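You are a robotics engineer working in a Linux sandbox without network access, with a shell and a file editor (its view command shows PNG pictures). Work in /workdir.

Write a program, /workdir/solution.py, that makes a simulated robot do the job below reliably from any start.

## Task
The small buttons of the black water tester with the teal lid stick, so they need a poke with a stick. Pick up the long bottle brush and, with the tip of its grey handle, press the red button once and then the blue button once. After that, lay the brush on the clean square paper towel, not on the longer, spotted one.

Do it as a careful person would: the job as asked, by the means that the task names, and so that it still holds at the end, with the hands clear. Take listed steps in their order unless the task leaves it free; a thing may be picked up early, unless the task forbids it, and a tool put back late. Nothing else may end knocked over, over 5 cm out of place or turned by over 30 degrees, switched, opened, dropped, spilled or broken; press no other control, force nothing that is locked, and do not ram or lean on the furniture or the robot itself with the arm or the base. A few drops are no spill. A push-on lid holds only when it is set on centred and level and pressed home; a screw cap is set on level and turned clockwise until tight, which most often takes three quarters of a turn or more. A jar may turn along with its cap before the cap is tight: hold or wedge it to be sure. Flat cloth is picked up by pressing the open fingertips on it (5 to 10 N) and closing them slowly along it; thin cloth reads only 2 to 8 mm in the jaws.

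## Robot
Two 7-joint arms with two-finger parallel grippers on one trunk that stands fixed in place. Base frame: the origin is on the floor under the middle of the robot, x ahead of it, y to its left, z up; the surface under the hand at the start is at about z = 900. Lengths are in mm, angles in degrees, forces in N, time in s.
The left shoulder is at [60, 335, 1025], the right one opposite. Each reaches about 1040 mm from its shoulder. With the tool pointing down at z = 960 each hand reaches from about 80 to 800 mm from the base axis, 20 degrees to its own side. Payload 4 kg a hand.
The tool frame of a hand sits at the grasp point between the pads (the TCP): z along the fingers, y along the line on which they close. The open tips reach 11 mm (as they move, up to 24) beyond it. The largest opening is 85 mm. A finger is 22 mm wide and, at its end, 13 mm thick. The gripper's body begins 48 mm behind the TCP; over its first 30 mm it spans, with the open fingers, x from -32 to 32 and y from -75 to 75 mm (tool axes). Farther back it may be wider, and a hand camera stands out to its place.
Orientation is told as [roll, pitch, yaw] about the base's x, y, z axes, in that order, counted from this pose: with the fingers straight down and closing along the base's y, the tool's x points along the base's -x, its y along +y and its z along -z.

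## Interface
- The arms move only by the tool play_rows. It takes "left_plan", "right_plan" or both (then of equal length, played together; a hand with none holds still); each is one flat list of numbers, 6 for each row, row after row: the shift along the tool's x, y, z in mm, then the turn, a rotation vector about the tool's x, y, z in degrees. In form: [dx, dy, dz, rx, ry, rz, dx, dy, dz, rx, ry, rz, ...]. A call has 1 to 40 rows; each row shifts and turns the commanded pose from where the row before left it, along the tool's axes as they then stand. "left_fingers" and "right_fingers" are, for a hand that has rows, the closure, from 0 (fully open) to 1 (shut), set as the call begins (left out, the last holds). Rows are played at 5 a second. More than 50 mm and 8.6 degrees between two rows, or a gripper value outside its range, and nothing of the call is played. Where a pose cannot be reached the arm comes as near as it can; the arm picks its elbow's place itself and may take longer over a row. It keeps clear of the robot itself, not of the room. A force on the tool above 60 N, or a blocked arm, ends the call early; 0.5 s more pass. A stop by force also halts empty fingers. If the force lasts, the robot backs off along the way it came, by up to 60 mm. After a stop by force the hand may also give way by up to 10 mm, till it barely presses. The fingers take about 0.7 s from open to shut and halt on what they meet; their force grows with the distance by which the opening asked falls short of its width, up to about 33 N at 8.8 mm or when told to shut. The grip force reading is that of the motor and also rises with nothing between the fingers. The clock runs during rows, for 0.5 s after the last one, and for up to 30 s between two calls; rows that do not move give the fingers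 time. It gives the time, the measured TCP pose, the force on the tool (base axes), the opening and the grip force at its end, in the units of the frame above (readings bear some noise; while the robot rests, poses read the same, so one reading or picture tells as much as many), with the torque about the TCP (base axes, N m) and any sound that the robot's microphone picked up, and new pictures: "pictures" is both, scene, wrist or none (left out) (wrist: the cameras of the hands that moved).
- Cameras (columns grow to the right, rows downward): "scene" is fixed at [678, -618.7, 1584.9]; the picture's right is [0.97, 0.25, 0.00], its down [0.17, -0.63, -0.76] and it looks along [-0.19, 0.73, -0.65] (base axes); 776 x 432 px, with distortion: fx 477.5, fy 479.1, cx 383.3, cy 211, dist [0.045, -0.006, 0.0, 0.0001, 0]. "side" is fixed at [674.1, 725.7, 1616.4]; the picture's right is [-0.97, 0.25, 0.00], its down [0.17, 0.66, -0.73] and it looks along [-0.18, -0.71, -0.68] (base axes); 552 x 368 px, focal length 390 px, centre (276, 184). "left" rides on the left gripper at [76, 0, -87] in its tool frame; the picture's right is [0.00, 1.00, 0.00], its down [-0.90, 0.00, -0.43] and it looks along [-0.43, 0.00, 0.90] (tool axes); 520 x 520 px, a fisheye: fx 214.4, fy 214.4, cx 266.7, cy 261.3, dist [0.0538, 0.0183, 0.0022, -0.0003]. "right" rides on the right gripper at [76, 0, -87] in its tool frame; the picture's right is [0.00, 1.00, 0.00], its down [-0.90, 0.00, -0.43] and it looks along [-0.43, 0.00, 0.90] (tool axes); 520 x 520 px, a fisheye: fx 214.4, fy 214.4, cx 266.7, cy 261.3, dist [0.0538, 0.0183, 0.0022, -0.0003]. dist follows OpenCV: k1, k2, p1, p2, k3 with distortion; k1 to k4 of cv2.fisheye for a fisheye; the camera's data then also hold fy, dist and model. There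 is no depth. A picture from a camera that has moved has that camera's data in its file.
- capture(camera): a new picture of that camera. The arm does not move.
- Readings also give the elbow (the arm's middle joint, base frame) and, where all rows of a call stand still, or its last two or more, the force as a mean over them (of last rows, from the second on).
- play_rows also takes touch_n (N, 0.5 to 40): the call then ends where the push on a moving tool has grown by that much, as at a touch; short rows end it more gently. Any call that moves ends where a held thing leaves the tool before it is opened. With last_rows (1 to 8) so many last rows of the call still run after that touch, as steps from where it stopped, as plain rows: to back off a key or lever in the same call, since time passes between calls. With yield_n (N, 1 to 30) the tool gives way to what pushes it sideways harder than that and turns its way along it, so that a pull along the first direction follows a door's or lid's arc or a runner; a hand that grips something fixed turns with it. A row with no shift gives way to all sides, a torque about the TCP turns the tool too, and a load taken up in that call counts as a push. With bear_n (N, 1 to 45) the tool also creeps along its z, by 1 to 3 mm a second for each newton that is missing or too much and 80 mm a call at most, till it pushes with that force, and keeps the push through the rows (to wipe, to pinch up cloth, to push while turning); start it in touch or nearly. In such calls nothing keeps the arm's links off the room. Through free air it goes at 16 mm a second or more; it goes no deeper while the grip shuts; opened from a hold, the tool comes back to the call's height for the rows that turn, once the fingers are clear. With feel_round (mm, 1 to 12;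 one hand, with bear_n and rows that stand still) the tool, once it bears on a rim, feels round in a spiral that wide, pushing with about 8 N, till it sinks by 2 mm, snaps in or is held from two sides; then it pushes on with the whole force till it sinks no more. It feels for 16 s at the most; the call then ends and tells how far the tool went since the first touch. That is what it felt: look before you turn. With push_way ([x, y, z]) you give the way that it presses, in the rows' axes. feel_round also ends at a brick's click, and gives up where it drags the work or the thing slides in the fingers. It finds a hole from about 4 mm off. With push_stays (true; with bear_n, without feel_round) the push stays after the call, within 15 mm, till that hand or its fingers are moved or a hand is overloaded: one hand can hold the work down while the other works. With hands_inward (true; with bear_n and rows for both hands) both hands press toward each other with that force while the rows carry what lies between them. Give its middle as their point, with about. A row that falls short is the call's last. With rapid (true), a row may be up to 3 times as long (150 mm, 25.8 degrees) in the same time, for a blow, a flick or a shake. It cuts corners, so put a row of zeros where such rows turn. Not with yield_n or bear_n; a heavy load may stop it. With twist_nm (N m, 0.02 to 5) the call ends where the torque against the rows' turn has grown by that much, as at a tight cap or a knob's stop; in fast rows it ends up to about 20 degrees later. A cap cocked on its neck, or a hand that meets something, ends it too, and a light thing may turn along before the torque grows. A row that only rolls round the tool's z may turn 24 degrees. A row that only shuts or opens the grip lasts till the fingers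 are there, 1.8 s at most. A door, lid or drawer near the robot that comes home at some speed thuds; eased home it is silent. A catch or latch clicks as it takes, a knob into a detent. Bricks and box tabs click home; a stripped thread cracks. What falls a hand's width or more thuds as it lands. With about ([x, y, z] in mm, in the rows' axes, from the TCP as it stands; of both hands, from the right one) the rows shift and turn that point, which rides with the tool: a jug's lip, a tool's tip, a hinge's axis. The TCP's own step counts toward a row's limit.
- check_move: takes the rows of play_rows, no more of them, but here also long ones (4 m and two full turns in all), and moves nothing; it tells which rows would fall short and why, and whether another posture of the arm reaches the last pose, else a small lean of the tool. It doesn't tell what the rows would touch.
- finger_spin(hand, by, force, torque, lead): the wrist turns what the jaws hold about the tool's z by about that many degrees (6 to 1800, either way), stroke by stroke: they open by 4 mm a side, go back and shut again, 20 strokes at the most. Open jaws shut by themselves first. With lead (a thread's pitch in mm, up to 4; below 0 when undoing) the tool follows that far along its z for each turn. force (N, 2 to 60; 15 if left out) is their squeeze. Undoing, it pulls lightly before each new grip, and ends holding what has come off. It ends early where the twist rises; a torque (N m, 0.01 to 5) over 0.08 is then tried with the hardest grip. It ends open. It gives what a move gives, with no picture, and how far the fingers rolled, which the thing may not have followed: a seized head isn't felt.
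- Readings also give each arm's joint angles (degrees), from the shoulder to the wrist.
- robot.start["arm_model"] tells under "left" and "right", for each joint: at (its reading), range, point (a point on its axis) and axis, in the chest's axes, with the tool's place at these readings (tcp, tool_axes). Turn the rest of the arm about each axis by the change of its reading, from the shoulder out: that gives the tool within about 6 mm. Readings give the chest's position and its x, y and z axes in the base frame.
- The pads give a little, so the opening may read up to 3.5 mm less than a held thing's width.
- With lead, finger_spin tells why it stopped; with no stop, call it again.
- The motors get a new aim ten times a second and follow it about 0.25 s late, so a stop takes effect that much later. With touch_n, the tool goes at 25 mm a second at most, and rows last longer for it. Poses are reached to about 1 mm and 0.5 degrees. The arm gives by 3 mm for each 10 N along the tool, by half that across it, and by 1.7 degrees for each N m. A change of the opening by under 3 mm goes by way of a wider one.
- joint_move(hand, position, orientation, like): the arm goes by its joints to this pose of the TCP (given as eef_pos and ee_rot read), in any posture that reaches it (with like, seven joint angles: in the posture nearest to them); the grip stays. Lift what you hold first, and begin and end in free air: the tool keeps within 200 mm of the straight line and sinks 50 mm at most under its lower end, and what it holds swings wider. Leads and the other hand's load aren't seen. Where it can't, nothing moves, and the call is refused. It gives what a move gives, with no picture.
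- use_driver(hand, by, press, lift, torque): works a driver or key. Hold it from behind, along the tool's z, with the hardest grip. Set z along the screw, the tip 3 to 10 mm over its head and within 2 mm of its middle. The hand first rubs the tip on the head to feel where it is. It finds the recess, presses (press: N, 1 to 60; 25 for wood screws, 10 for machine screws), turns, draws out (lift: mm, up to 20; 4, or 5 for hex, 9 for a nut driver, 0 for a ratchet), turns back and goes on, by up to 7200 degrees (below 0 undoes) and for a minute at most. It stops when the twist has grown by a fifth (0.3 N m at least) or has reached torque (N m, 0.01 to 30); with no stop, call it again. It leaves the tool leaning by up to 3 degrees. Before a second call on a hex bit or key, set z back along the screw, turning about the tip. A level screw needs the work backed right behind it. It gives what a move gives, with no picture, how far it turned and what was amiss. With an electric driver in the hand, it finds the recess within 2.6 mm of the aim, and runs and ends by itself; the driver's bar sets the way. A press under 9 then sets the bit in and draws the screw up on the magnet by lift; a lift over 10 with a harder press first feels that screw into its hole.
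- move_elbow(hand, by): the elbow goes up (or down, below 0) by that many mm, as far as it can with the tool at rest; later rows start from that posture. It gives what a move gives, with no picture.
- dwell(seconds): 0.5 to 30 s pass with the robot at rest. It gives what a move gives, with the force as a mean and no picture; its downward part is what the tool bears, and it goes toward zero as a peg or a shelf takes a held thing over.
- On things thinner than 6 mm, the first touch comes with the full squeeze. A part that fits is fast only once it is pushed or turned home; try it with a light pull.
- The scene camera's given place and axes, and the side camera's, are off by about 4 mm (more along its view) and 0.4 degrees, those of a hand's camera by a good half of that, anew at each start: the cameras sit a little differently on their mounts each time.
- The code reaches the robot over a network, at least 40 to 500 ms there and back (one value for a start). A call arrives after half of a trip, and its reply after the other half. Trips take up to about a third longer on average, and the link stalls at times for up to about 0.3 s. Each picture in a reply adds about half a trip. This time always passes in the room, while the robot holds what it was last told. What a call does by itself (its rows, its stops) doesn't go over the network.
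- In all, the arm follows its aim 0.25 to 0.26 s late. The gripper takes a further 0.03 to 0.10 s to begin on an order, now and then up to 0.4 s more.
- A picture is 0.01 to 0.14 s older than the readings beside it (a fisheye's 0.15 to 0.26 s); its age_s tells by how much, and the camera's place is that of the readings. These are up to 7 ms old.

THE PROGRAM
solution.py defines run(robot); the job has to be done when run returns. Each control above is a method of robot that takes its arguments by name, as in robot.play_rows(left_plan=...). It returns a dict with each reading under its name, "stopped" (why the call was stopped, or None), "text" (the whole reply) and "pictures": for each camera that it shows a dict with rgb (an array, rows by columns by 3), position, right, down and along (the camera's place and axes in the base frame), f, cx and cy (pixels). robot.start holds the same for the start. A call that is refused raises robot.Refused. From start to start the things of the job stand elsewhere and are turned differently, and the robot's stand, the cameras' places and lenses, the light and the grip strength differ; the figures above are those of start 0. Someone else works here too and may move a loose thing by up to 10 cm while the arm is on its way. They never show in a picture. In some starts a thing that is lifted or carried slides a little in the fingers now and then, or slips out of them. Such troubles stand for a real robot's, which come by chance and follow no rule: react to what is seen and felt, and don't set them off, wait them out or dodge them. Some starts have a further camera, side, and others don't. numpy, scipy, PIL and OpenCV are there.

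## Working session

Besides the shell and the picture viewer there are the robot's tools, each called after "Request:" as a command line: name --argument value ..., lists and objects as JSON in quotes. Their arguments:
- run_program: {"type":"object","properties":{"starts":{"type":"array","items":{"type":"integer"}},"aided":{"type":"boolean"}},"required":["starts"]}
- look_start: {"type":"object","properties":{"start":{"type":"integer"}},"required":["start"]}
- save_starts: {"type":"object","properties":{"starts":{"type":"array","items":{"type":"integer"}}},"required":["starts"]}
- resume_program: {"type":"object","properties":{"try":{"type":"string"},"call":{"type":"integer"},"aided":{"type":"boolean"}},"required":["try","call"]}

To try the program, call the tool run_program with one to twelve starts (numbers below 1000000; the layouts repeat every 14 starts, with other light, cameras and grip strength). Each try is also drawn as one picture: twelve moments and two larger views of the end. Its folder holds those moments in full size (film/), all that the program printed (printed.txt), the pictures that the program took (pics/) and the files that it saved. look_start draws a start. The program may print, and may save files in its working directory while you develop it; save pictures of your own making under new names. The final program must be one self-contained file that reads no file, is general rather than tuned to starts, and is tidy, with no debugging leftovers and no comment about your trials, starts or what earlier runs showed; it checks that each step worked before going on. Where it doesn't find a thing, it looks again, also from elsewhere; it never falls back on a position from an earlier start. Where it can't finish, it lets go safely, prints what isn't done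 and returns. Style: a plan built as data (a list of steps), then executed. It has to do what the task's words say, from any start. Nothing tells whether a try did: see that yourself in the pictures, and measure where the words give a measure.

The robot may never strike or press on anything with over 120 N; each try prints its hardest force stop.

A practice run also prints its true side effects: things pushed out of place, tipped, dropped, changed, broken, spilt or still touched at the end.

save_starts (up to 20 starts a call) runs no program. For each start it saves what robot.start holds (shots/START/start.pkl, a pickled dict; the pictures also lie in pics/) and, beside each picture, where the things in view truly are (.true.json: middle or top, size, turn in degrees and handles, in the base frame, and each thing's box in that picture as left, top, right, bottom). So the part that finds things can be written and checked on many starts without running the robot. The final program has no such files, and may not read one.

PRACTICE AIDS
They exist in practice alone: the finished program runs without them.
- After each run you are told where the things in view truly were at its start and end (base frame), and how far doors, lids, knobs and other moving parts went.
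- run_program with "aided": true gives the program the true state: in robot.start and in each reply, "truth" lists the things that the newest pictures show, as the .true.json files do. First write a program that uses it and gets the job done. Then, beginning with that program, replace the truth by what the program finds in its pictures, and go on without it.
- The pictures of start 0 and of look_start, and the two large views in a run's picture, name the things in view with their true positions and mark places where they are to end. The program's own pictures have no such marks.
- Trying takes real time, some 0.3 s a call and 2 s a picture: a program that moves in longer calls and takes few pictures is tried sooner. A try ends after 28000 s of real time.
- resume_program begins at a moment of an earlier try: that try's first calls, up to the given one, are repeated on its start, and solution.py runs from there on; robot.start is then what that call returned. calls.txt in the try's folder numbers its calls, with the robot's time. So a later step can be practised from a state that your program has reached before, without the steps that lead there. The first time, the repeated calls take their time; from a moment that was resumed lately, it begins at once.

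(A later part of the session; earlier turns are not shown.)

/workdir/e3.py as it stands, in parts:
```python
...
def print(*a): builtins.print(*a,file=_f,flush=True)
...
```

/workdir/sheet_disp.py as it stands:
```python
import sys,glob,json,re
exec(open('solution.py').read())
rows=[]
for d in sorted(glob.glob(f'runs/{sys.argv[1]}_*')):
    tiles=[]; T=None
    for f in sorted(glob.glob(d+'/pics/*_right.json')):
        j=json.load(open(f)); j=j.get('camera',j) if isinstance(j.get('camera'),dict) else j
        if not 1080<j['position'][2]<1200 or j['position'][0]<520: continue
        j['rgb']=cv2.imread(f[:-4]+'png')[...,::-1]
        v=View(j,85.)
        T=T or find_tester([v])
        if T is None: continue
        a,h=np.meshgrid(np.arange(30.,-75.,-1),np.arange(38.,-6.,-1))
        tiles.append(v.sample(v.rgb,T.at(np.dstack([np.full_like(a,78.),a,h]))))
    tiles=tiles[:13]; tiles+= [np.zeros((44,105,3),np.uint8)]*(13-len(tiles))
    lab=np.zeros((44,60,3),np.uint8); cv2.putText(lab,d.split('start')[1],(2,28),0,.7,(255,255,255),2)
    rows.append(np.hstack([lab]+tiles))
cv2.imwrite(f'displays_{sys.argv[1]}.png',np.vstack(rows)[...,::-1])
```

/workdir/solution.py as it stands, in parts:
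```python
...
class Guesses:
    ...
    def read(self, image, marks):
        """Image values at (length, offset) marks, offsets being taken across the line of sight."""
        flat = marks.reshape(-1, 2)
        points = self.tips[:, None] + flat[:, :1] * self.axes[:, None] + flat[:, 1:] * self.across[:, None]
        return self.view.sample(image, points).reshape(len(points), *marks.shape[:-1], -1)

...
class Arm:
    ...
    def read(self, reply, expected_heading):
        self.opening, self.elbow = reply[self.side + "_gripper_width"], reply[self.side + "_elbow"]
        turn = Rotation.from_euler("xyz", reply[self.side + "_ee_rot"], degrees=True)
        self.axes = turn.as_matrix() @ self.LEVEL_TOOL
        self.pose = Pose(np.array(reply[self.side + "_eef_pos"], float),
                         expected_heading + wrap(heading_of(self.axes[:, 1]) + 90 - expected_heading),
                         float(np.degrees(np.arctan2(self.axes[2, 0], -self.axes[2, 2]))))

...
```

View /workdir/displays_056.png

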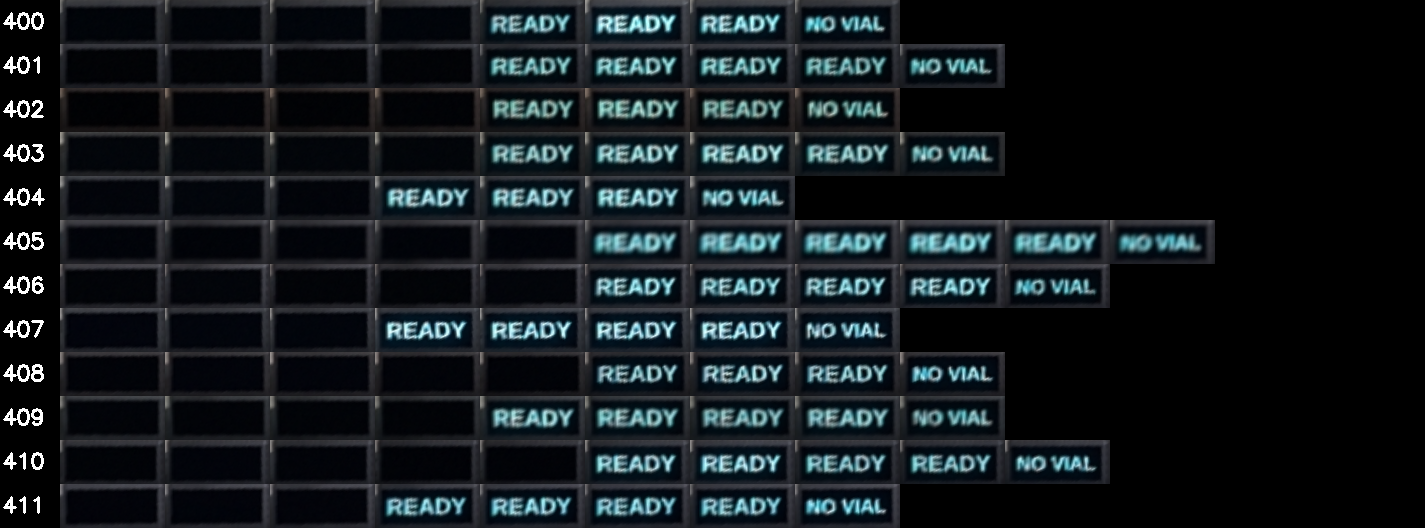

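Request:
run_program --starts '[412,413,414,415,416,417,418,419,420,421,422,423]'

```text
start 412: the program ran to its end; ended at 119 s after 57 calls; force stops 0; side effects: none; picture: runs/057_start412/film.png
truly, at the start (base frame, mm): bottle brush middle [519.0, 183.0, 932.0], turned -21.0 degrees; power button middle [830.0, 105.0, 966.0], slid to -0.0 (shut 0.0, open 3.0); zero button middle [830.0, 148.0, 966.0], slid to -0.0 (shut 0.0, open 3.0); spare paper towel middle [500.0, 400.0, 900.0]; pool thermometer middle [704.0, -100.0, 907.0], turned -70.0 degrees; tablet tub middle [684.0, -230.0, 930.0], turned -90.0 degrees; chlorine tablet middle [712.0, -230.0, 911.0], turned -90.0 degrees; chlorine comparator middle [678.0, 504.0, 947.0], turned -96.0 degrees; spare sample bottle cap middle [824.0, -220.0, 1023.0], turned -84.0 degrees; read button middle [830.0, 55.0, 966.0], slid to -0.0 (shut 0.0, open 3.0); spare sample bottle middle [824.0, -220.0, 964.0], turned -84.0 degrees; top right test bench drawer middle [701.0, -113.0, 769.0], slid to 0.0 (shut 0.0, open 655.0)
truly, at the end (base frame, mm): bottle brush middle [502.0, 401.0, 933.0], turned -47.0 degrees; power button middle [830.0, 105.0, 966.0], slid to -0.0 (shut 0.0, open 3.0); zero button middle [830.0, 148.0, 966.0], slid to -0.0 (shut 0.0, open 3.0); spare paper towel middle [500.0, 400.0, 900.0]; tablet tub middle [684.0, -230.0, 930.0], turned -90.0 degrees; chlorine tablet middle [684.0, -202.0, 911.0], turned -90.0 degrees; chlorine tablet middle [684.0, -258.0, 911.0], turned -90.0 degrees; chlorine tablet middle [712.0, -230.0, 911.0], turned -90.0 degrees; pool thermometer middle [704.0, -100.0, 907.0], turned -70.0 degrees
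truly, parts that move: power button slides from 0 (shut) to 3 (open) mm: -0 at the start, -0 to 3 on the way, -0 at the end; zero button slides from 0 (shut) to 3 (open) mm: -0 at the start, -0 to 3 on the way, -0 at the end; read button slides from 0 (shut) to 3 (open) mm: -0 at the start, -0 to -0 on the way, -0 at the end; top right test bench drawer slides from 0 (shut) to 655 (open) mm: 0 at the start, 0 to 0 on the way, 0 at the end; photometer lid turns from 0 (shut) to 88 (open) degrees: -0 at the start, -0 to -0 on the way, -0 at the end; left test bench cupboard door turns from 0 (shut) to 94 (open) degrees: 0 at the start, 0 to 0 on the way, 0 at the end
Done: both buttons are pressed and the brush lies on the clean towel.

start 413: the program ran to its end; ended at 147 s after 78 calls; force stops 0; side effects: none; picture: runs/057_start413/film.png
truly, at the start (base frame, mm): bottle brush middle [543.0, 133.0, 932.0], turned 173.0 degrees; power button middle [830.0, 55.0, 966.0], slid to -0.0 (shut 0.0, open 3.0); zero button middle [830.0, 98.0, 966.0], slid to -0.0 (shut 0.0, open 3.0); spare paper towel middle [500.0, 350.0, 900.0]; chlorine comparator middle [678.0, 454.0, 947.0], turned -96.0 degrees
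truly, at the end (base frame, mm): bottle brush middle [500.0, 356.0, 933.0], turned -46.0 degrees; power button middle [830.0, 55.0, 966.0], slid to -0.0 (shut 0.0, open 3.0); zero button middle [830.0, 98.0, 966.0], slid to -0.0 (shut 0.0, open 3.0); spare paper towel middle [500.0, 350.0, 900.0]; chlorine tablet middle [682.0, -308.0, 911.0], turned -90.0 degrees; chlorine tablet middle [710.0, -280.0, 911.0], turned -90.0 degrees; tablet tub middle [710.0, -308.0, 930.0], turned -90.0 degrees; pool thermometer middle [730.0, -178.0, 907.0], turned -70.0 degrees; chlorine tablet middle [710.0, -336.0, 911.0], turned -90.0 degrees
truly, parts that move: power button slides from 0 (shut) to 3 (open) mm: -0 at the start, -0 to 3 on the way, -0 at the end; zero button slides from 0 (shut) to 3 (open) mm: -0 at the start, -0 to 3 on the way, -0 at the end; read button slides from 0 (shut) to 3 (open) mm: -0 at the start, -0 to -0 on the way, -0 at the end; photometer lid turns from 0 (shut) to 88 (open) degrees: -0 at the start, -0 to -0 on the way, -0 at the end; left test bench cupboard door turns from 0 (shut) to 94 (open) degrees: 0 at the start, 0 to 0 on the way, 0 at the end
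Setback: the brush is not where it was seen.
Done: both buttons are pressed and the brush lies on the clean towel.

start 414: the program ran to its end; ended at 137 s after 75 calls; force stops 0; side effects: none; picture: runs/057_start414/film.png
truly, at the start (base frame, mm): bottle brush middle [570.0, 185.0, 932.0], turned 11.0 degrees; power button middle [880.0, 105.0, 966.0], slid to -0.0 (shut 0.0, open 3.0); zero button middle [880.0, 148.0, 966.0], slid to -0.0 (shut 0.0, open 3.0); spare paper towel middle [550.0, 400.0, 900.0]; chlorine comparator middle [728.0, 504.0, 947.0], turned -96.0 degrees; yellow dropper cap middle [840.0, 460.0, 971.0], turned -82.0 degrees; yellow dropper cap middle [840.0, 390.0, 971.0], turned -85.0 degrees; red dropper cap middle [840.0, 530.0, 971.0], turned -79.0 degrees; chlorine tablet middle [732.0, -188.0, 911.0], turned -90.0 degrees; dpd buffer dropper middle [840.0, 460.0, 940.0], turned -82.0 degrees
truly, at the end (base frame, mm): bottle brush middle [547.0, 400.0, 933.0], turned -47.0 degrees; power button middle [880.0, 105.0, 966.0], slid to -0.0 (shut 0.0, open 3.0); zero button middle [880.0, 148.0, 966.0], slid to -0.0 (shut 0.0, open 3.0); spare paper towel middle [550.0, 400.0, 900.0]; chlorine tablet middle [732.0, -188.0, 911.0], turned -90.0 degrees
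truly, parts that move: power button slides from 0 (shut) to 3 (open) mm: -0 at the start, -0 to 3 on the way, -0 at the end; zero button slides from 0 (shut) to 3 (open) mm: -0 at the start, -0 to 3 on the way, -0 at the end; read button slides from 0 (shut) to 3 (open) mm: -0 at the start, -0 to -0 on the way, -0 at the end; photometer lid turns from 0 (shut) to 88 (open) degrees: -0 at the start, -0 to -0 on the way, -0 at the end; top right test bench drawer slides from 0 (shut) to 655 (open) mm: 0 at the start, 0 to 0 on the way, 0 at the end; left test bench cupboard door turns from 0 (shut) to 94 (open) degrees: 0 at the start, 0 to 0 on the way, 0 at the end
Setback: the brush is not where it was seen.
Done: both buttons are pressed and the brush lies on the clean towel.

start 415: the program ran to its end; ended at 126 s after 68 calls; force stops 0; side effects: none; picture: runs/057_start415/film.png
truly, at the start (base frame, mm): bottle brush middle [469.0, -58.0, 932.0], turned 102.0 degrees; power button middle [780.0, 105.0, 966.0], slid to -0.0 (shut 0.0, open 3.0); zero button middle [780.0, 148.0, 966.0], slid to -0.0 (shut 0.0, open 3.0); spare paper towel middle [450.0, 400.0, 900.0]; pool thermometer middle [637.0, -100.0, 907.0], turned -70.0 degrees; chlorine tablet middle [589.0, -230.0, 911.0], turned -90.0 degrees; chlorine tablet middle [617.0, -202.0, 911.0], turned -90.0 degrees; chlorine comparator middle [628.0, 504.0, 947.0], turned -96.0 degrees; tablet tub middle [617.0, -230.0, 930.0], turned -90.0 degrees; yellow dropper cap middle [740.0, 390.0, 971.0], turned -85.0 degrees; chlorine tablet middle [617.0, -258.0, 911.0], turned -90.0 degrees; chlorine tablet middle [645.0, -230.0, 911.0], turned -90.0 degrees; dpd dye dropper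 middle [740.0, 390.0, 940.0], turned -85.0 degrees; yellow dropper cap middle [740.0, 460.0, 971.0], turned -82.0 degrees; spare sample bottle cap middle [757.0, -220.0, 1023.0], turned -84.0 degrees
truly, at the end (base frame, mm): bottle brush middle [449.0, 399.0, 933.0], turned -47.0 degrees; power button middle [780.0, 105.0, 966.0], slid to -0.0 (shut 0.0, open 3.0); zero button middle [780.0, 148.0, 966.0], slid to -0.0 (shut 0.0, open 3.0); spare paper towel middle [451.0, 399.0, 900.0]; chlorine comparator middle [628.0, 504.0, 947.0], turned -96.0 degrees; pool thermometer middle [637.0, -100.0, 907.0], turned -70.0 degrees; yellow dropper cap middle [740.0, 460.0, 971.0], turned -82.0 degrees; yellow dropper cap middle [740.0, 390.0, 971.0], turned -85.0 degrees; chlorine tablet middle [617.0, -202.0, 911.0], turned -90.0 degrees; red dropper cap middle [740.0, 530.0, 971.0], turned -79.0 degrees; chlorine tablet middle [589.0, -230.0, 911.0], turned -90.0 degrees; tablet tub middle [617.0, -230.0, 930.0], turned -90.0 degrees; dpd buffer dropper middle [740.0, 460.0, 940.0], turned -82.0 degrees; dpd dye dropper middle [740.0, 390.0, 940.0], turned -85.0 degrees; read button middle [780.0, 55.0, 966.0], slid to -0.0 (shut 0.0, open 3.0); chlorine tablet middle [645.0, -230.0, 911.0], turned -90.0 degrees
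truly, parts that move: power button slides from 0 (shut) to 3 (open) mm: -0 at the start, -0 to 3 on the way, -0 at the end; zero button slides from 0 (shut) to 3 (open) mm: -0 at the start, -0 to 3 on the way, -0 at the end; read button slides from 0 (shut) to 3 (open) mm: -0 at the start, -0 to -0 on the way, -0 at the end; photometer lid turns from 0 (shut) to 88 (open) degrees: -0 at the start, -0 to -0 on the way, -0 at the end; left test bench cupboard door turns from 0 (shut) to 94 (open) degrees: 0 at the start, 0 to 0 on the way, 0 at the end
Done: both buttons are pressed and the brush lies on the clean towel.

start 416: the program ran to its end; ended at 146 s after 81 calls; force stops 0; side effects: none; picture: runs/057_start416/film.png
truly, at the start (base frame, mm): bottle brush middle [410.0, 12.0, 932.0], turned -84.0 degrees; power button middle [780.0, 55.0, 966.0], slid to -0.0 (shut 0.0, open 3.0); zero button middle [780.0, 98.0, 966.0], slid to -0.0 (shut 0.0, open 3.0); spare paper towel middle [450.0, 350.0, 900.0]; read button middle [780.0, 5.0, 966.0], slid to -0.0 (shut 0.0, open 3.0); chlorine comparator middle [628.0, 454.0, 947.0], turned -96.0 degrees; pool thermometer middle [743.0, -150.0, 907.0], turned -70.0 degrees; yellow dropper cap middle [740.0, 340.0, 971.0], turned -85.0 degrees; chlorine tablet middle [695.0, -280.0, 911.0], turned -90.0 degrees; tablet tub middle [723.0, -280.0, 930.0], turned -90.0 degrees; yellow dropper cap middle [740.0, 410.0, 971.0], turned -82.0 degrees; dpd dye dropper middle [740.0, 340.0, 940.0], turned -85.0 degrees
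truly, at the end (base frame, mm): bottle brush middle [452.0, 355.0, 933.0], turned -46.0 degrees; power button middle [780.0, 55.0, 966.0], slid to -0.0 (shut 0.0, open 3.0); zero button middle [780.0, 98.0, 966.0], slid to -0.0 (shut 0.0, open 3.0); spare paper towel middle [450.0, 350.0, 900.0]; chlorine tablet middle [695.0, -280.0, 911.0], turned -90.0 degrees; chlorine comparator middle [628.0, 454.0, 947.0], turned -96.0 degrees; tablet tub middle [723.0, -280.0, 930.0], turned -90.0 degrees; chlorine tablet middle [723.0, -252.0, 911.0], turned -90.0 degrees; yellow dropper cap middle [740.0, 340.0, 971.0], turned -85.0 degrees
truly, parts that move: power button slides from 0 (shut) to 3 (open) mm: -0 at the start, -0 to 3 on the way, -0 at the end; zero button slides from 0 (shut) to 3 (open) mm: -0 at the start, -0 to 3 on the way, -0 at the end; read button slides from 0 (shut) to 3 (open) mm: -0 at the start, -0 to -0 on the way, -0 at the end; photometer lid turns from 0 (shut) to 88 (open) degrees: -0 at the start, -0 to -0 on the way, -0 at the end; left test bench cupboard door turns from 0 (shut) to 94 (open) degrees: 0 at the start, 0 to 0 on the way, 0 at the end
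Setback: the brush is not where it was seen.
Done: both buttons are pressed and the brush lies on the clean towel.

start 417: the program ran to its end; ended at 107 s after 61 calls; force stops 0; side effects: none; picture: runs/057_start417/film.png
truly, at the start (base frame, mm): bottle brush middle [518.0, -93.0, 932.0], turned -162.0 degrees; power button middle [830.0, 55.0, 966.0], slid to -0.0 (shut 0.0, open 3.0); zero button middle [830.0, 98.0, 966.0], slid to -0.0 (shut 0.0, open 3.0); spare paper towel middle [500.0, 350.0, 900.0]; chlorine comparator middle [678.0, 454.0, 947.0], turned -96.0 degrees; yellow dropper cap middle [790.0, 340.0, 971.0], turned -85.0 degrees
truly, at the end (base frame, mm): bottle brush middle [496.0, 349.0, 933.0], turned -48.0 degrees; power button middle [830.0, 55.0, 966.0], slid to -0.0 (shut 0.0, open 3.0); zero button middle [830.0, 98.0, 966.0], slid to -0.0 (shut 0.0, open 3.0); spare paper towel middle [500.0, 350.0, 900.0]
truly, parts that move: power button slides from 0 (shut) to 3 (open) mm: -0 at the start, -0 to 3 on the way, -0 at the end; zero button slides from 0 (shut) to 3 (open) mm: -0 at the start, -0 to 3 on the way, -0 at the end; read button slides from 0 (shut) to 3 (open) mm: -0 at the start, -0 to -0 on the way, -0 at the end; photometer lid turns from 0 (shut) to 88 (open) degrees: -0 at the start, -0 to -0 on the way, -0 at the end; left test bench cupboard door turns from 0 (shut) to 94 (open) degrees: 0 at the start, 0 to 0 on the way, 0 at the end
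Done: both buttons are pressed and the brush lies on the clean towel.

start 418: the program ran to its end; ended at 189 s after 105 calls; force stops 0; side effects: none; picture: runs/057_start418/film.png
truly, at the start (base frame, mm): bottle brush middle [652.0, 56.0, 932.0], turned -7.0 degrees; power button middle [880.0, 55.0, 966.0], slid to -0.0 (shut 0.0, open 3.0); zero button middle [880.0, 98.0, 966.0], slid to -0.0 (shut 0.0, open 3.0); spare paper towel middle [550.0, 350.0, 900.0]; chlorine comparator middle [728.0, 454.0, 947.0], turned -96.0 degrees; pool thermometer middle [713.0, -150.0, 907.0], turned -70.0 degrees; chlorine tablet middle [665.0, -280.0, 911.0], turned -90.0 degrees; chlorine tablet middle [693.0, -252.0, 911.0], turned -90.0 degrees; tablet tub middle [693.0, -280.0, 930.0], turned -90.0 degrees; yellow dropper cap middle [840.0, 340.0, 971.0], turned -85.0 degrees; yellow dropper cap middle [840.0, 410.0, 971.0], turned -82.0 degrees; red dropper cap middle [840.0, 480.0, 971.0], turned -79.0 degrees; spare sample bottle cap middle [833.0, -270.0, 1023.0], turned -84.0 degrees; dpd dye dropper middle [840.0, 340.0, 940.0], turned -85.0 degrees; dpd buffer dropper middle [840.0, 410.0, 940.0], turned -82.0 degrees; phenol red dropper middle [840.0, 480.0, 940.0], turned -79.0 degrees
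truly, at the end (base frame, mm): bottle brush middle [551.0, 351.0, 933.0], turned -47.0 degrees; power button middle [880.0, 55.0, 966.0], slid to -0.0 (shut 0.0, open 3.0); zero button middle [880.0, 98.0, 966.0], slid to -0.0 (shut 0.0, open 3.0); spare paper towel middle [551.0, 349.0, 900.0]; chlorine tablet middle [665.0, -280.0, 911.0], turned -90.0 degrees; tablet tub middle [693.0, -280.0, 930.0], turned -90.0 degrees; chlorine tablet middle [693.0, -252.0, 911.0], turned -90.0 degrees; chlorine tablet middle [693.0, -308.0, 911.0], turned -90.0 degrees; pool thermometer middle [713.0, -150.0, 907.0], turned -70.0 degrees; chlorine tablet middle [721.0, -280.0, 911.0], turned -90.0 degrees
truly, parts that move: power button slides from 0 (shut) to 3 (open) mm: -0 at the start, -0 to 3 on the way, -0 at the end; zero button slides from 0 (shut) to 3 (open) mm: -0 at the start, -0 to 3 on the way, -0 at the end; read button slides from 0 (shut) to 3 (open) mm: -0 at the start, -0 to -0 on the way, -0 at the end; photometer lid turns from 0 (shut) to 88 (open) degrees: -0 at the start, -0 to -0 on the way, -0 at the end; top right test bench drawer slides from 0 (shut) to 655 (open) mm: 0 at the start, 0 to 0 on the way, 0 at the end; second right test bench drawer slides from 0 (shut) to 655 (open) mm: 0 at the start, 0 to 0 on the way, 0 at the end; left test bench cupboard door turns from 0 (shut) to 94 (open) degrees: 0 at the start, 0 to 0 on the way, 0 at the end
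Setback: the brush is not where it was seen.
Done: both buttons are pressed and the brush lies on the clean towel.

start 419: the program ran to its end; ended at 133 s after 61 calls; force stops 0; side effects: none; picture: runs/057_start419/film.png
truly, at the start (base frame, mm): bottle brush middle [583.0, -4.0, 932.0], turned -168.0 degrees; power button middle [830.0, 105.0, 966.0], slid to -0.0 (shut 0.0, open 3.0); zero button middle [830.0, 148.0, 966.0], slid to -0.0 (shut 0.0, open 3.0); spare paper towel middle [500.0, 400.0, 900.0]; pool thermometer middle [730.0, -138.0, 907.0], turned -70.0 degrees; chlorine tablet middle [682.0, -268.0, 911.0], turned -90.0 degrees
truly, at the end (base frame, mm): bottle brush middle [502.0, 400.0, 933.0], turned -47.0 degrees; power button middle [830.0, 105.0, 966.0], slid to -0.0 (shut 0.0, open 3.0); zero button middle [830.0, 148.0, 966.0], slid to -0.0 (shut 0.0, open 3.0); spare paper towel middle [500.0, 399.0, 900.0]; chlorine tablet middle [682.0, -268.0, 911.0], turned -90.0 degrees; tablet tub middle [710.0, -268.0, 930.0], turned -90.0 degrees; chlorine tablet middle [710.0, -240.0, 911.0], turned -90.0 degrees; chlorine tablet middle [710.0, -296.0, 911.0], turned -90.0 degrees; pool thermometer middle [730.0, -138.0, 907.0], turned -70.0 degrees
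truly, parts that move: power button slides from 0 (shut) to 3 (open) mm: -0 at the start, -0 to 3 on the way, -0 at the end; zero button slides from 0 (shut) to 3 (open) mm: -0 at the start, -0 to 3 on the way, -0 at the end; read button slides from 0 (shut) to 3 (open) mm: -0 at the start, -0 to -0 on the way, -0 at the end; photometer lid turns from 0 (shut) to 88 (open) degrees: -0 at the start, -0 to -0 on the way, -0 at the end; left test bench cupboard door turns from 0 (shut) to 94 (open) degrees: 0 at the start, 0 to 0 on the way, 0 at the end
Done: both buttons are pressed and the brush lies on the clean towel.

start 420: the program ran to its end; ended at 151 s after 74 calls; force stops 0; side effects: none; picture: runs/057_start420/film.png
truly, at the start (base frame, mm): bottle brush middle [493.0, -115.0, 932.0], turned 119.0 degrees; power button middle [830.0, 105.0, 966.0], slid to -0.0 (shut 0.0, open 3.0); zero button middle [830.0, 148.0, 966.0], slid to -0.0 (shut 0.0, open 3.0); spare paper towel middle [500.0, 400.0, 900.0]
truly, at the end (base frame, mm): bottle brush middle [502.0, 404.0, 933.0], turned -46.0 degrees; power button middle [830.0, 105.0, 966.0], slid to -0.0 (shut 0.0, open 3.0); zero button middle [830.0, 148.0, 966.0], slid to -0.0 (shut 0.0, open 3.0); spare paper towel middle [501.0, 399.0, 900.0]; chlorine tablet middle [682.0, -286.0, 911.0], turned -90.0 degrees; tablet tub middle [710.0, -286.0, 930.0], turned -90.0 degrees; chlorine tablet middle [710.0, -258.0, 911.0], turned -90.0 degrees; chlorine tablet middle [710.0, -314.0, 911.0], turned -90.0 degrees; pool thermometer middle [730.0, -156.0, 907.0], turned -70.0 degrees
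truly, parts that move: power button slides from 0 (shut) to 3 (open) mm: -0 at the start, -0 to 3 on the way, -0 at the end; zero button slides from 0 (shut) to 3 (open) mm: -0 at the start, -0 to 3 on the way, -0 at the end; read button slides from 0 (shut) to 3 (open) mm: -0 at the start, -0 to -0 on the way, -0 at the end; photometer lid turns from 0 (shut) to 88 (open) degrees: -0 at the start, -0 to -0 on the way, -0 at the end; left test bench cupboard door turns from 0 (shut) to 94 (open) degrees: 0 at the start, 0 to 0 on the way, 0 at the end
Setback: the brush is not where it was seen.
Done: both buttons are pressed and the brush lies on the clean towel.

start 421: the program ran to its end; ended at 150 s after 76 calls; force stops 0; side effects: none; picture: runs/057_start421/film.png
truly, at the start (base frame, mm): bottle brush middle [490.0, 163.0, 932.0], turned 175.0 degrees; power button middle [830.0, 105.0, 966.0], slid to -0.0 (shut 0.0, open 3.0); zero button middle [830.0, 148.0, 966.0], slid to -0.0 (shut 0.0, open 3.0); spare paper towel middle [500.0, 400.0, 900.0]
truly, at the end (base frame, mm): bottle brush middle [501.0, 400.0, 933.0], turned -46.0 degrees; power button middle [830.0, 105.0, 966.0], slid to -0.0 (shut 0.0, open 3.0); zero button middle [830.0, 148.0, 966.0], slid to -0.0 (shut 0.0, open 3.0); spare paper towel middle [500.0, 400.0, 900.0]
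truly, parts that move: power button slides from 0 (shut) to 3 (open) mm: -0 at the start, -0 to 3 on the way, -0 at the end; zero button slides from 0 (shut) to 3 (open) mm: -0 at the start, -0 to 3 on the way, -0 at the end; read button slides from 0 (shut) to 3 (open) mm: -0 at the start, -0 to -0 on the way, -0 at the end; photometer lid turns from 0 (shut) to 88 (open) degrees: -0 at the start, -0 to -0 on the way, -0 at the end; left test bench cupboard door turns from 0 (shut) to 94 (open) degrees: 0 at the start, 0 to 0 on the way, 0 at the end
Setback: the brush is not where it was seen.
Done: both buttons are pressed and the brush lies on the clean towel.

start 422: the program ran to its end; ended at 136 s after 58 calls; force stops 0; side effects: none; picture: runs/057_start422/film.png
truly, at the start (base frame, mm): bottle brush middle [568.0, -117.0, 932.0], turned 83.0 degrees; power button middle [880.0, 55.0, 966.0], slid to -0.0 (shut 0.0, open 3.0); zero button middle [880.0, 98.0, 966.0], slid to -0.0 (shut 0.0, open 3.0); spare paper towel middle [550.0, 350.0, 900.0]; chlorine comparator middle [728.0, 454.0, 947.0], turned -96.0 degrees
truly, at the end (base frame, mm): bottle brush middle [552.0, 354.0, 933.0], turned -46.0 degrees; power button middle [880.0, 55.0, 966.0], slid to -0.0 (shut 0.0, open 3.0); zero button middle [880.0, 98.0, 966.0], slid to -0.0 (shut 0.0, open 3.0); spare paper towel middle [550.0, 350.0, 900.0]
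truly, parts that move: power button slides from 0 (shut) to 3 (open) mm: -0 at the start, -0 to 3 on the way, -0 at the end; zero button slides from 0 (shut) to 3 (open) mm: -0 at the start, -0 to 3 on the way, -0 at the end; top right test bench drawer slides from 0 (shut) to 655 (open) mm: 0 at the start, 0 to 0 on the way, 0 at the end; read button slides from 0 (shut) to 3 (open) mm: -0 at the start, -0 to -0 on the way, -0 at the end; second right test bench drawer slides from 0 (shut) to 655 (open) mm: 0 at the start, 0 to 0 on the way, 0 at the end; photometer lid turns from 0 (shut) to 88 (open) degrees: -0 at the start, -0 to -0 on the way, -0 at the end; left test bench cupboard door turns from 0 (shut) to 94 (open) degrees: 0 at the start, 0 to 0 on the way, 0 at the end
Done: both buttons are pressed and the brush lies on the clean towel.

start 423: the program ran to its end; ended at 123 s after 62 calls; force stops 0; side effects: none; picture: runs/057_start423/film.png
truly, at the start (base frame, mm): bottle brush middle [589.0, 140.0, 932.0], turned -159.0 degrees; power button middle [830.0, 55.0, 966.0], slid to -0.0 (shut 0.0, open 3.0); zero button middle [830.0, 98.0, 966.0], slid to -0.0 (shut 0.0, open 3.0); spare paper towel middle [500.0, 350.0, 900.0]; chlorine comparator middle [678.0, 454.0, 947.0], turned -96.0 degrees
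truly, at the end (base frame, mm): bottle brush middle [496.0, 351.0, 933.0], turned -48.0 degrees; power button middle [830.0, 55.0, 966.0], slid to -0.0 (shut 0.0, open 3.0); zero button middle [830.0, 98.0, 966.0], slid to -0.0 (shut 0.0, open 3.0); spare paper towel middle [501.0, 349.0, 900.0]; chlorine tablet middle [710.0, -313.0, 911.0], turned -90.0 degrees; tablet tub middle [710.0, -341.0, 930.0], turned -90.0 degrees; pool thermometer middle [730.0, -211.0, 907.0], turned -70.0 degrees
truly, parts that move: power button slides from 0 (shut) to 3 (open) mm: -0 at the start, -0 to 3 on the way, -0 at the end; zero button slides from 0 (shut) to 3 (open) mm: -0 at the start, -0 to 3 on the way, -0 at the end; read button slides from 0 (shut) to 3 (open) mm: -0 at the start, -0 to -0 on the way, -0 at the end; photometer lid turns from 0 (shut) to 88 (open) degrees: -0 at the start, -0 to -0 on the way, -0 at the end; left test bench cupboard door turns from 0 (shut) to 94 (open) degrees: 0 at the start, 0 to 0 on the way, 0 at the end
Done: both buttons are pressed and the brush lies on the clean towel.
```

```bash
cd /workdir && python sheet_disp.py 057 && python - <<'E'
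import cv2,glob,numpy as np
t=[]
for d in sorted(glob.glob('runs/057_*')):
    f=sorted(glob.glob(d+'/film/*.png'))[-1]; im=cv2.resize(cv2.imread(f),(356,200),interpolation=cv2.INTER_AREA)
    cv2.putText(im,d[-3:],(4,20),0,.7,(0,255,255),2); t.append(im)
ends=np.vstack([np.hstack(t[i:i+4]) for i in (0,4,8)])
d=cv2.imread('displays_057.png'); d=d[:,:1424]
cv2.imwrite('ends_057.png',np.vstack([ends,d]))
E
cmp solution.py runs/057_start412/solution.py && echo same
```

```text
same
```

View /workdir/runs/057_start418/film.png

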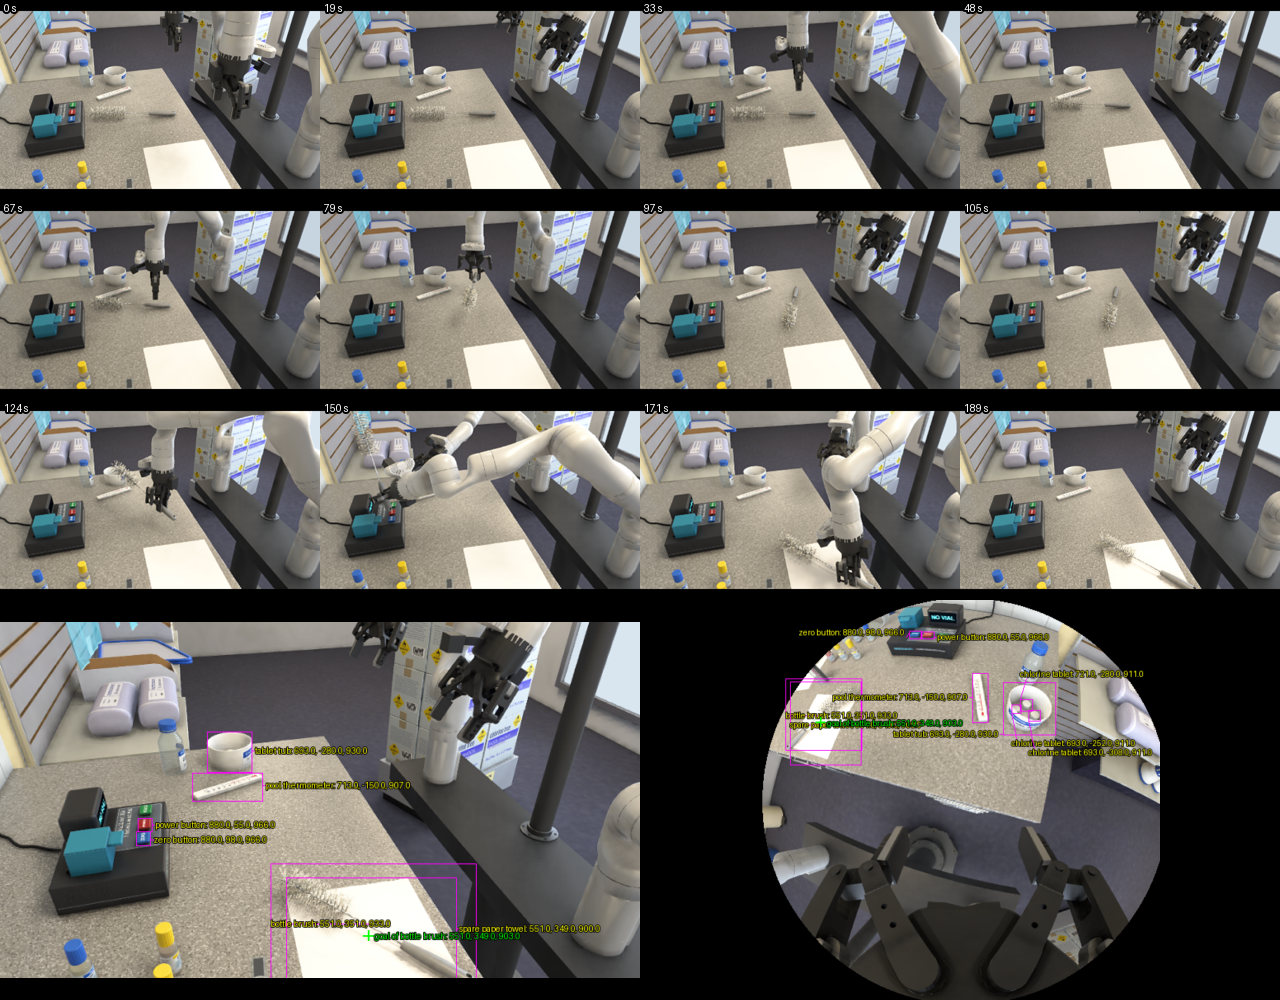

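View /workdir/ends_057.png

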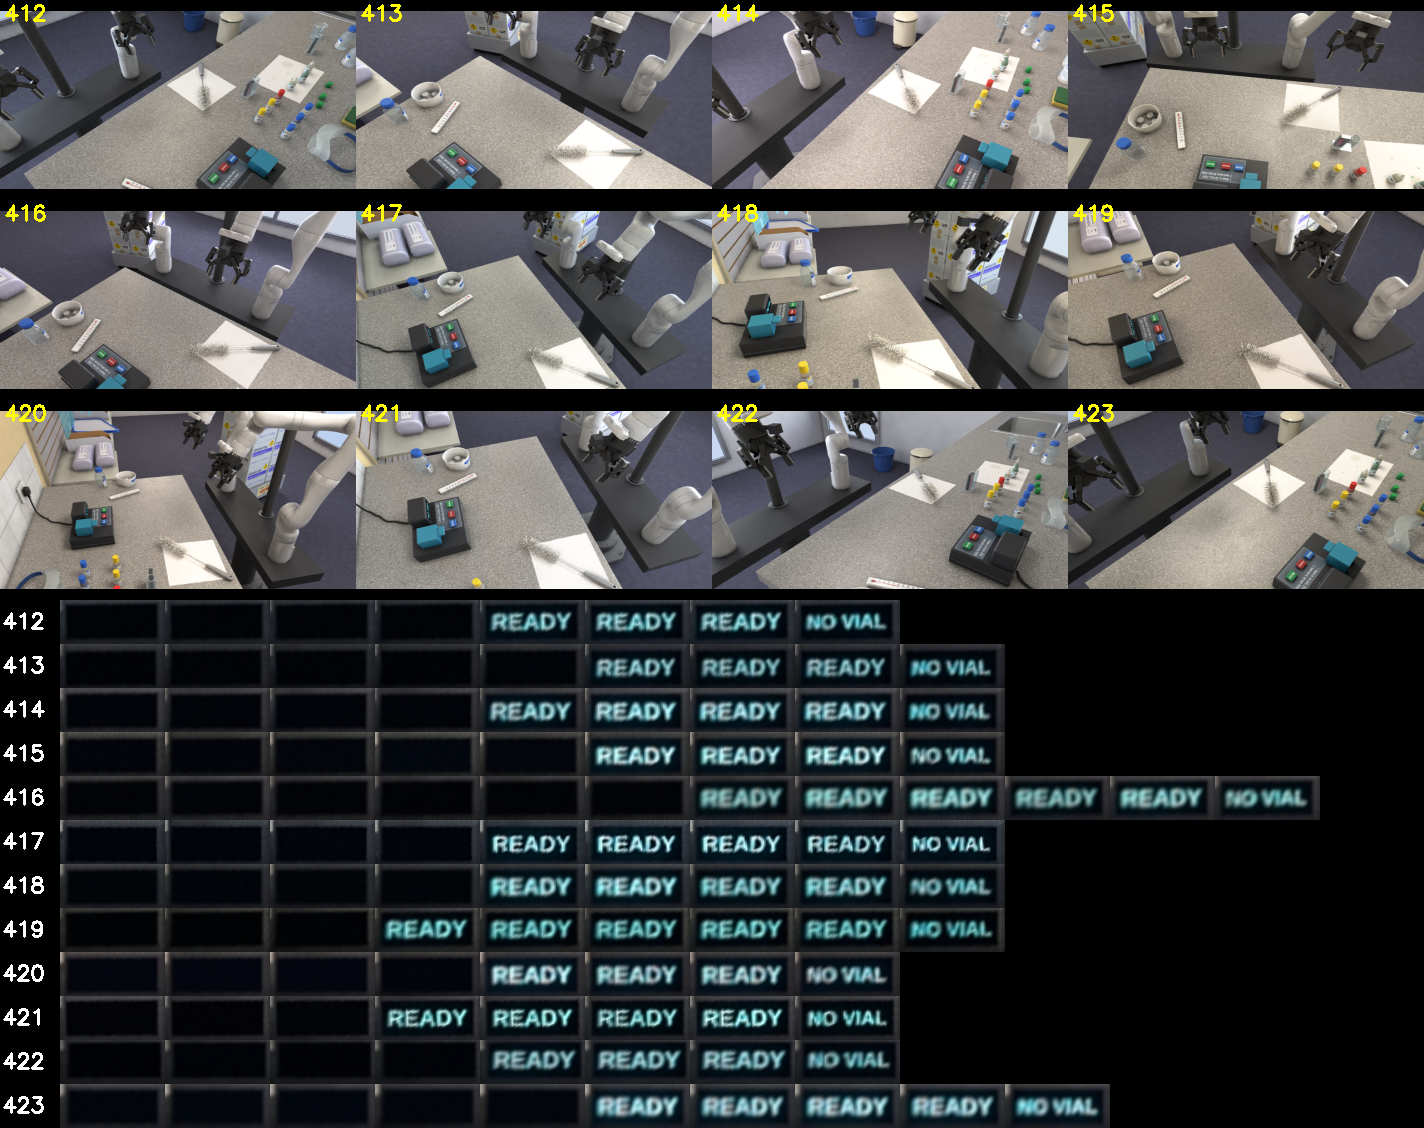

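```bash
cd /workdir && cat runs/056_*/printed.txt runs/057_*/printed.txt | sort | uniq -c; grep -n "open(\|truth\|import \|#" solution.py; python - <<'E'
import ast,re
s=open('solution.py').read(); t=ast.parse(s)
names=[n.name for n in ast.walk(t) if isinstance(n,(ast.FunctionDef,ast.ClassDef))]+[x.id for n in t.body if isinstance(n,ast.Assign) for g in n.targets for x in ast.walk(g) if isinstance(x,ast.Name)]
print('unused:',[n for n in names if len(re.findall(r'\b'+n+r'\b',s))<2])
E
```

```text
     24 Done: both buttons are pressed and the brush lies on the clean towel.
      8 Setback: the brush is not where it was seen.
      2 Setback: the brush slipped out of the fingers.
7:from collections.abc import Callable
8:from contextlib import suppress
9:from dataclasses import dataclass, replace
10:from functools import cached_property
11:from itertools import product
13:import cv2
14:import numpy as np
15:from scipy import ndimage
16:from scipy.spatial.transform import Rotation
22:# The brush, measured along its axis from the tip of the handle.
33:# The tester and the towel.
42:# The robot. The light strip on an open finger ends at STRIP_END of the tool frame; a handle
43:# that is gripped on the counter lies GRIP_DEPTH beyond the TCP.
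52:# The motions. A stroke is aimed well past the button, since the arm gives.
121:# ---------------------------------------------------------------- pictures
269:# ---------------------------------------------------------------- finding the brush
326:# How much each piece of the outline counts: six along the side, then the tip, then the wire's end.
449:# ---------------------------------------------------------------- finding the tester and the towel
517:# ---------------------------------------------------------------- the arms
689:# ---------------------------------------------------------------- the job
691:# Pairs of poses (left, right) from which the hand cameras search the counter, tried in turn.
698:# Leaning toward the bristles, the hand stays above the tester when the brush is upright.
702:# Places and headings in the tester's frame. The brush is stood up pointing past the tester, so
703:# that it would not fall on the buttons.
714:# For a smooth poke the brush leans a little, so that its tip does not land flat, and the elbow
715:# is lifted as far as it goes, so that the wrist is bent and the elbow need not swing.
935:# ---------------------------------------------------------------- the plan
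unused: []
```

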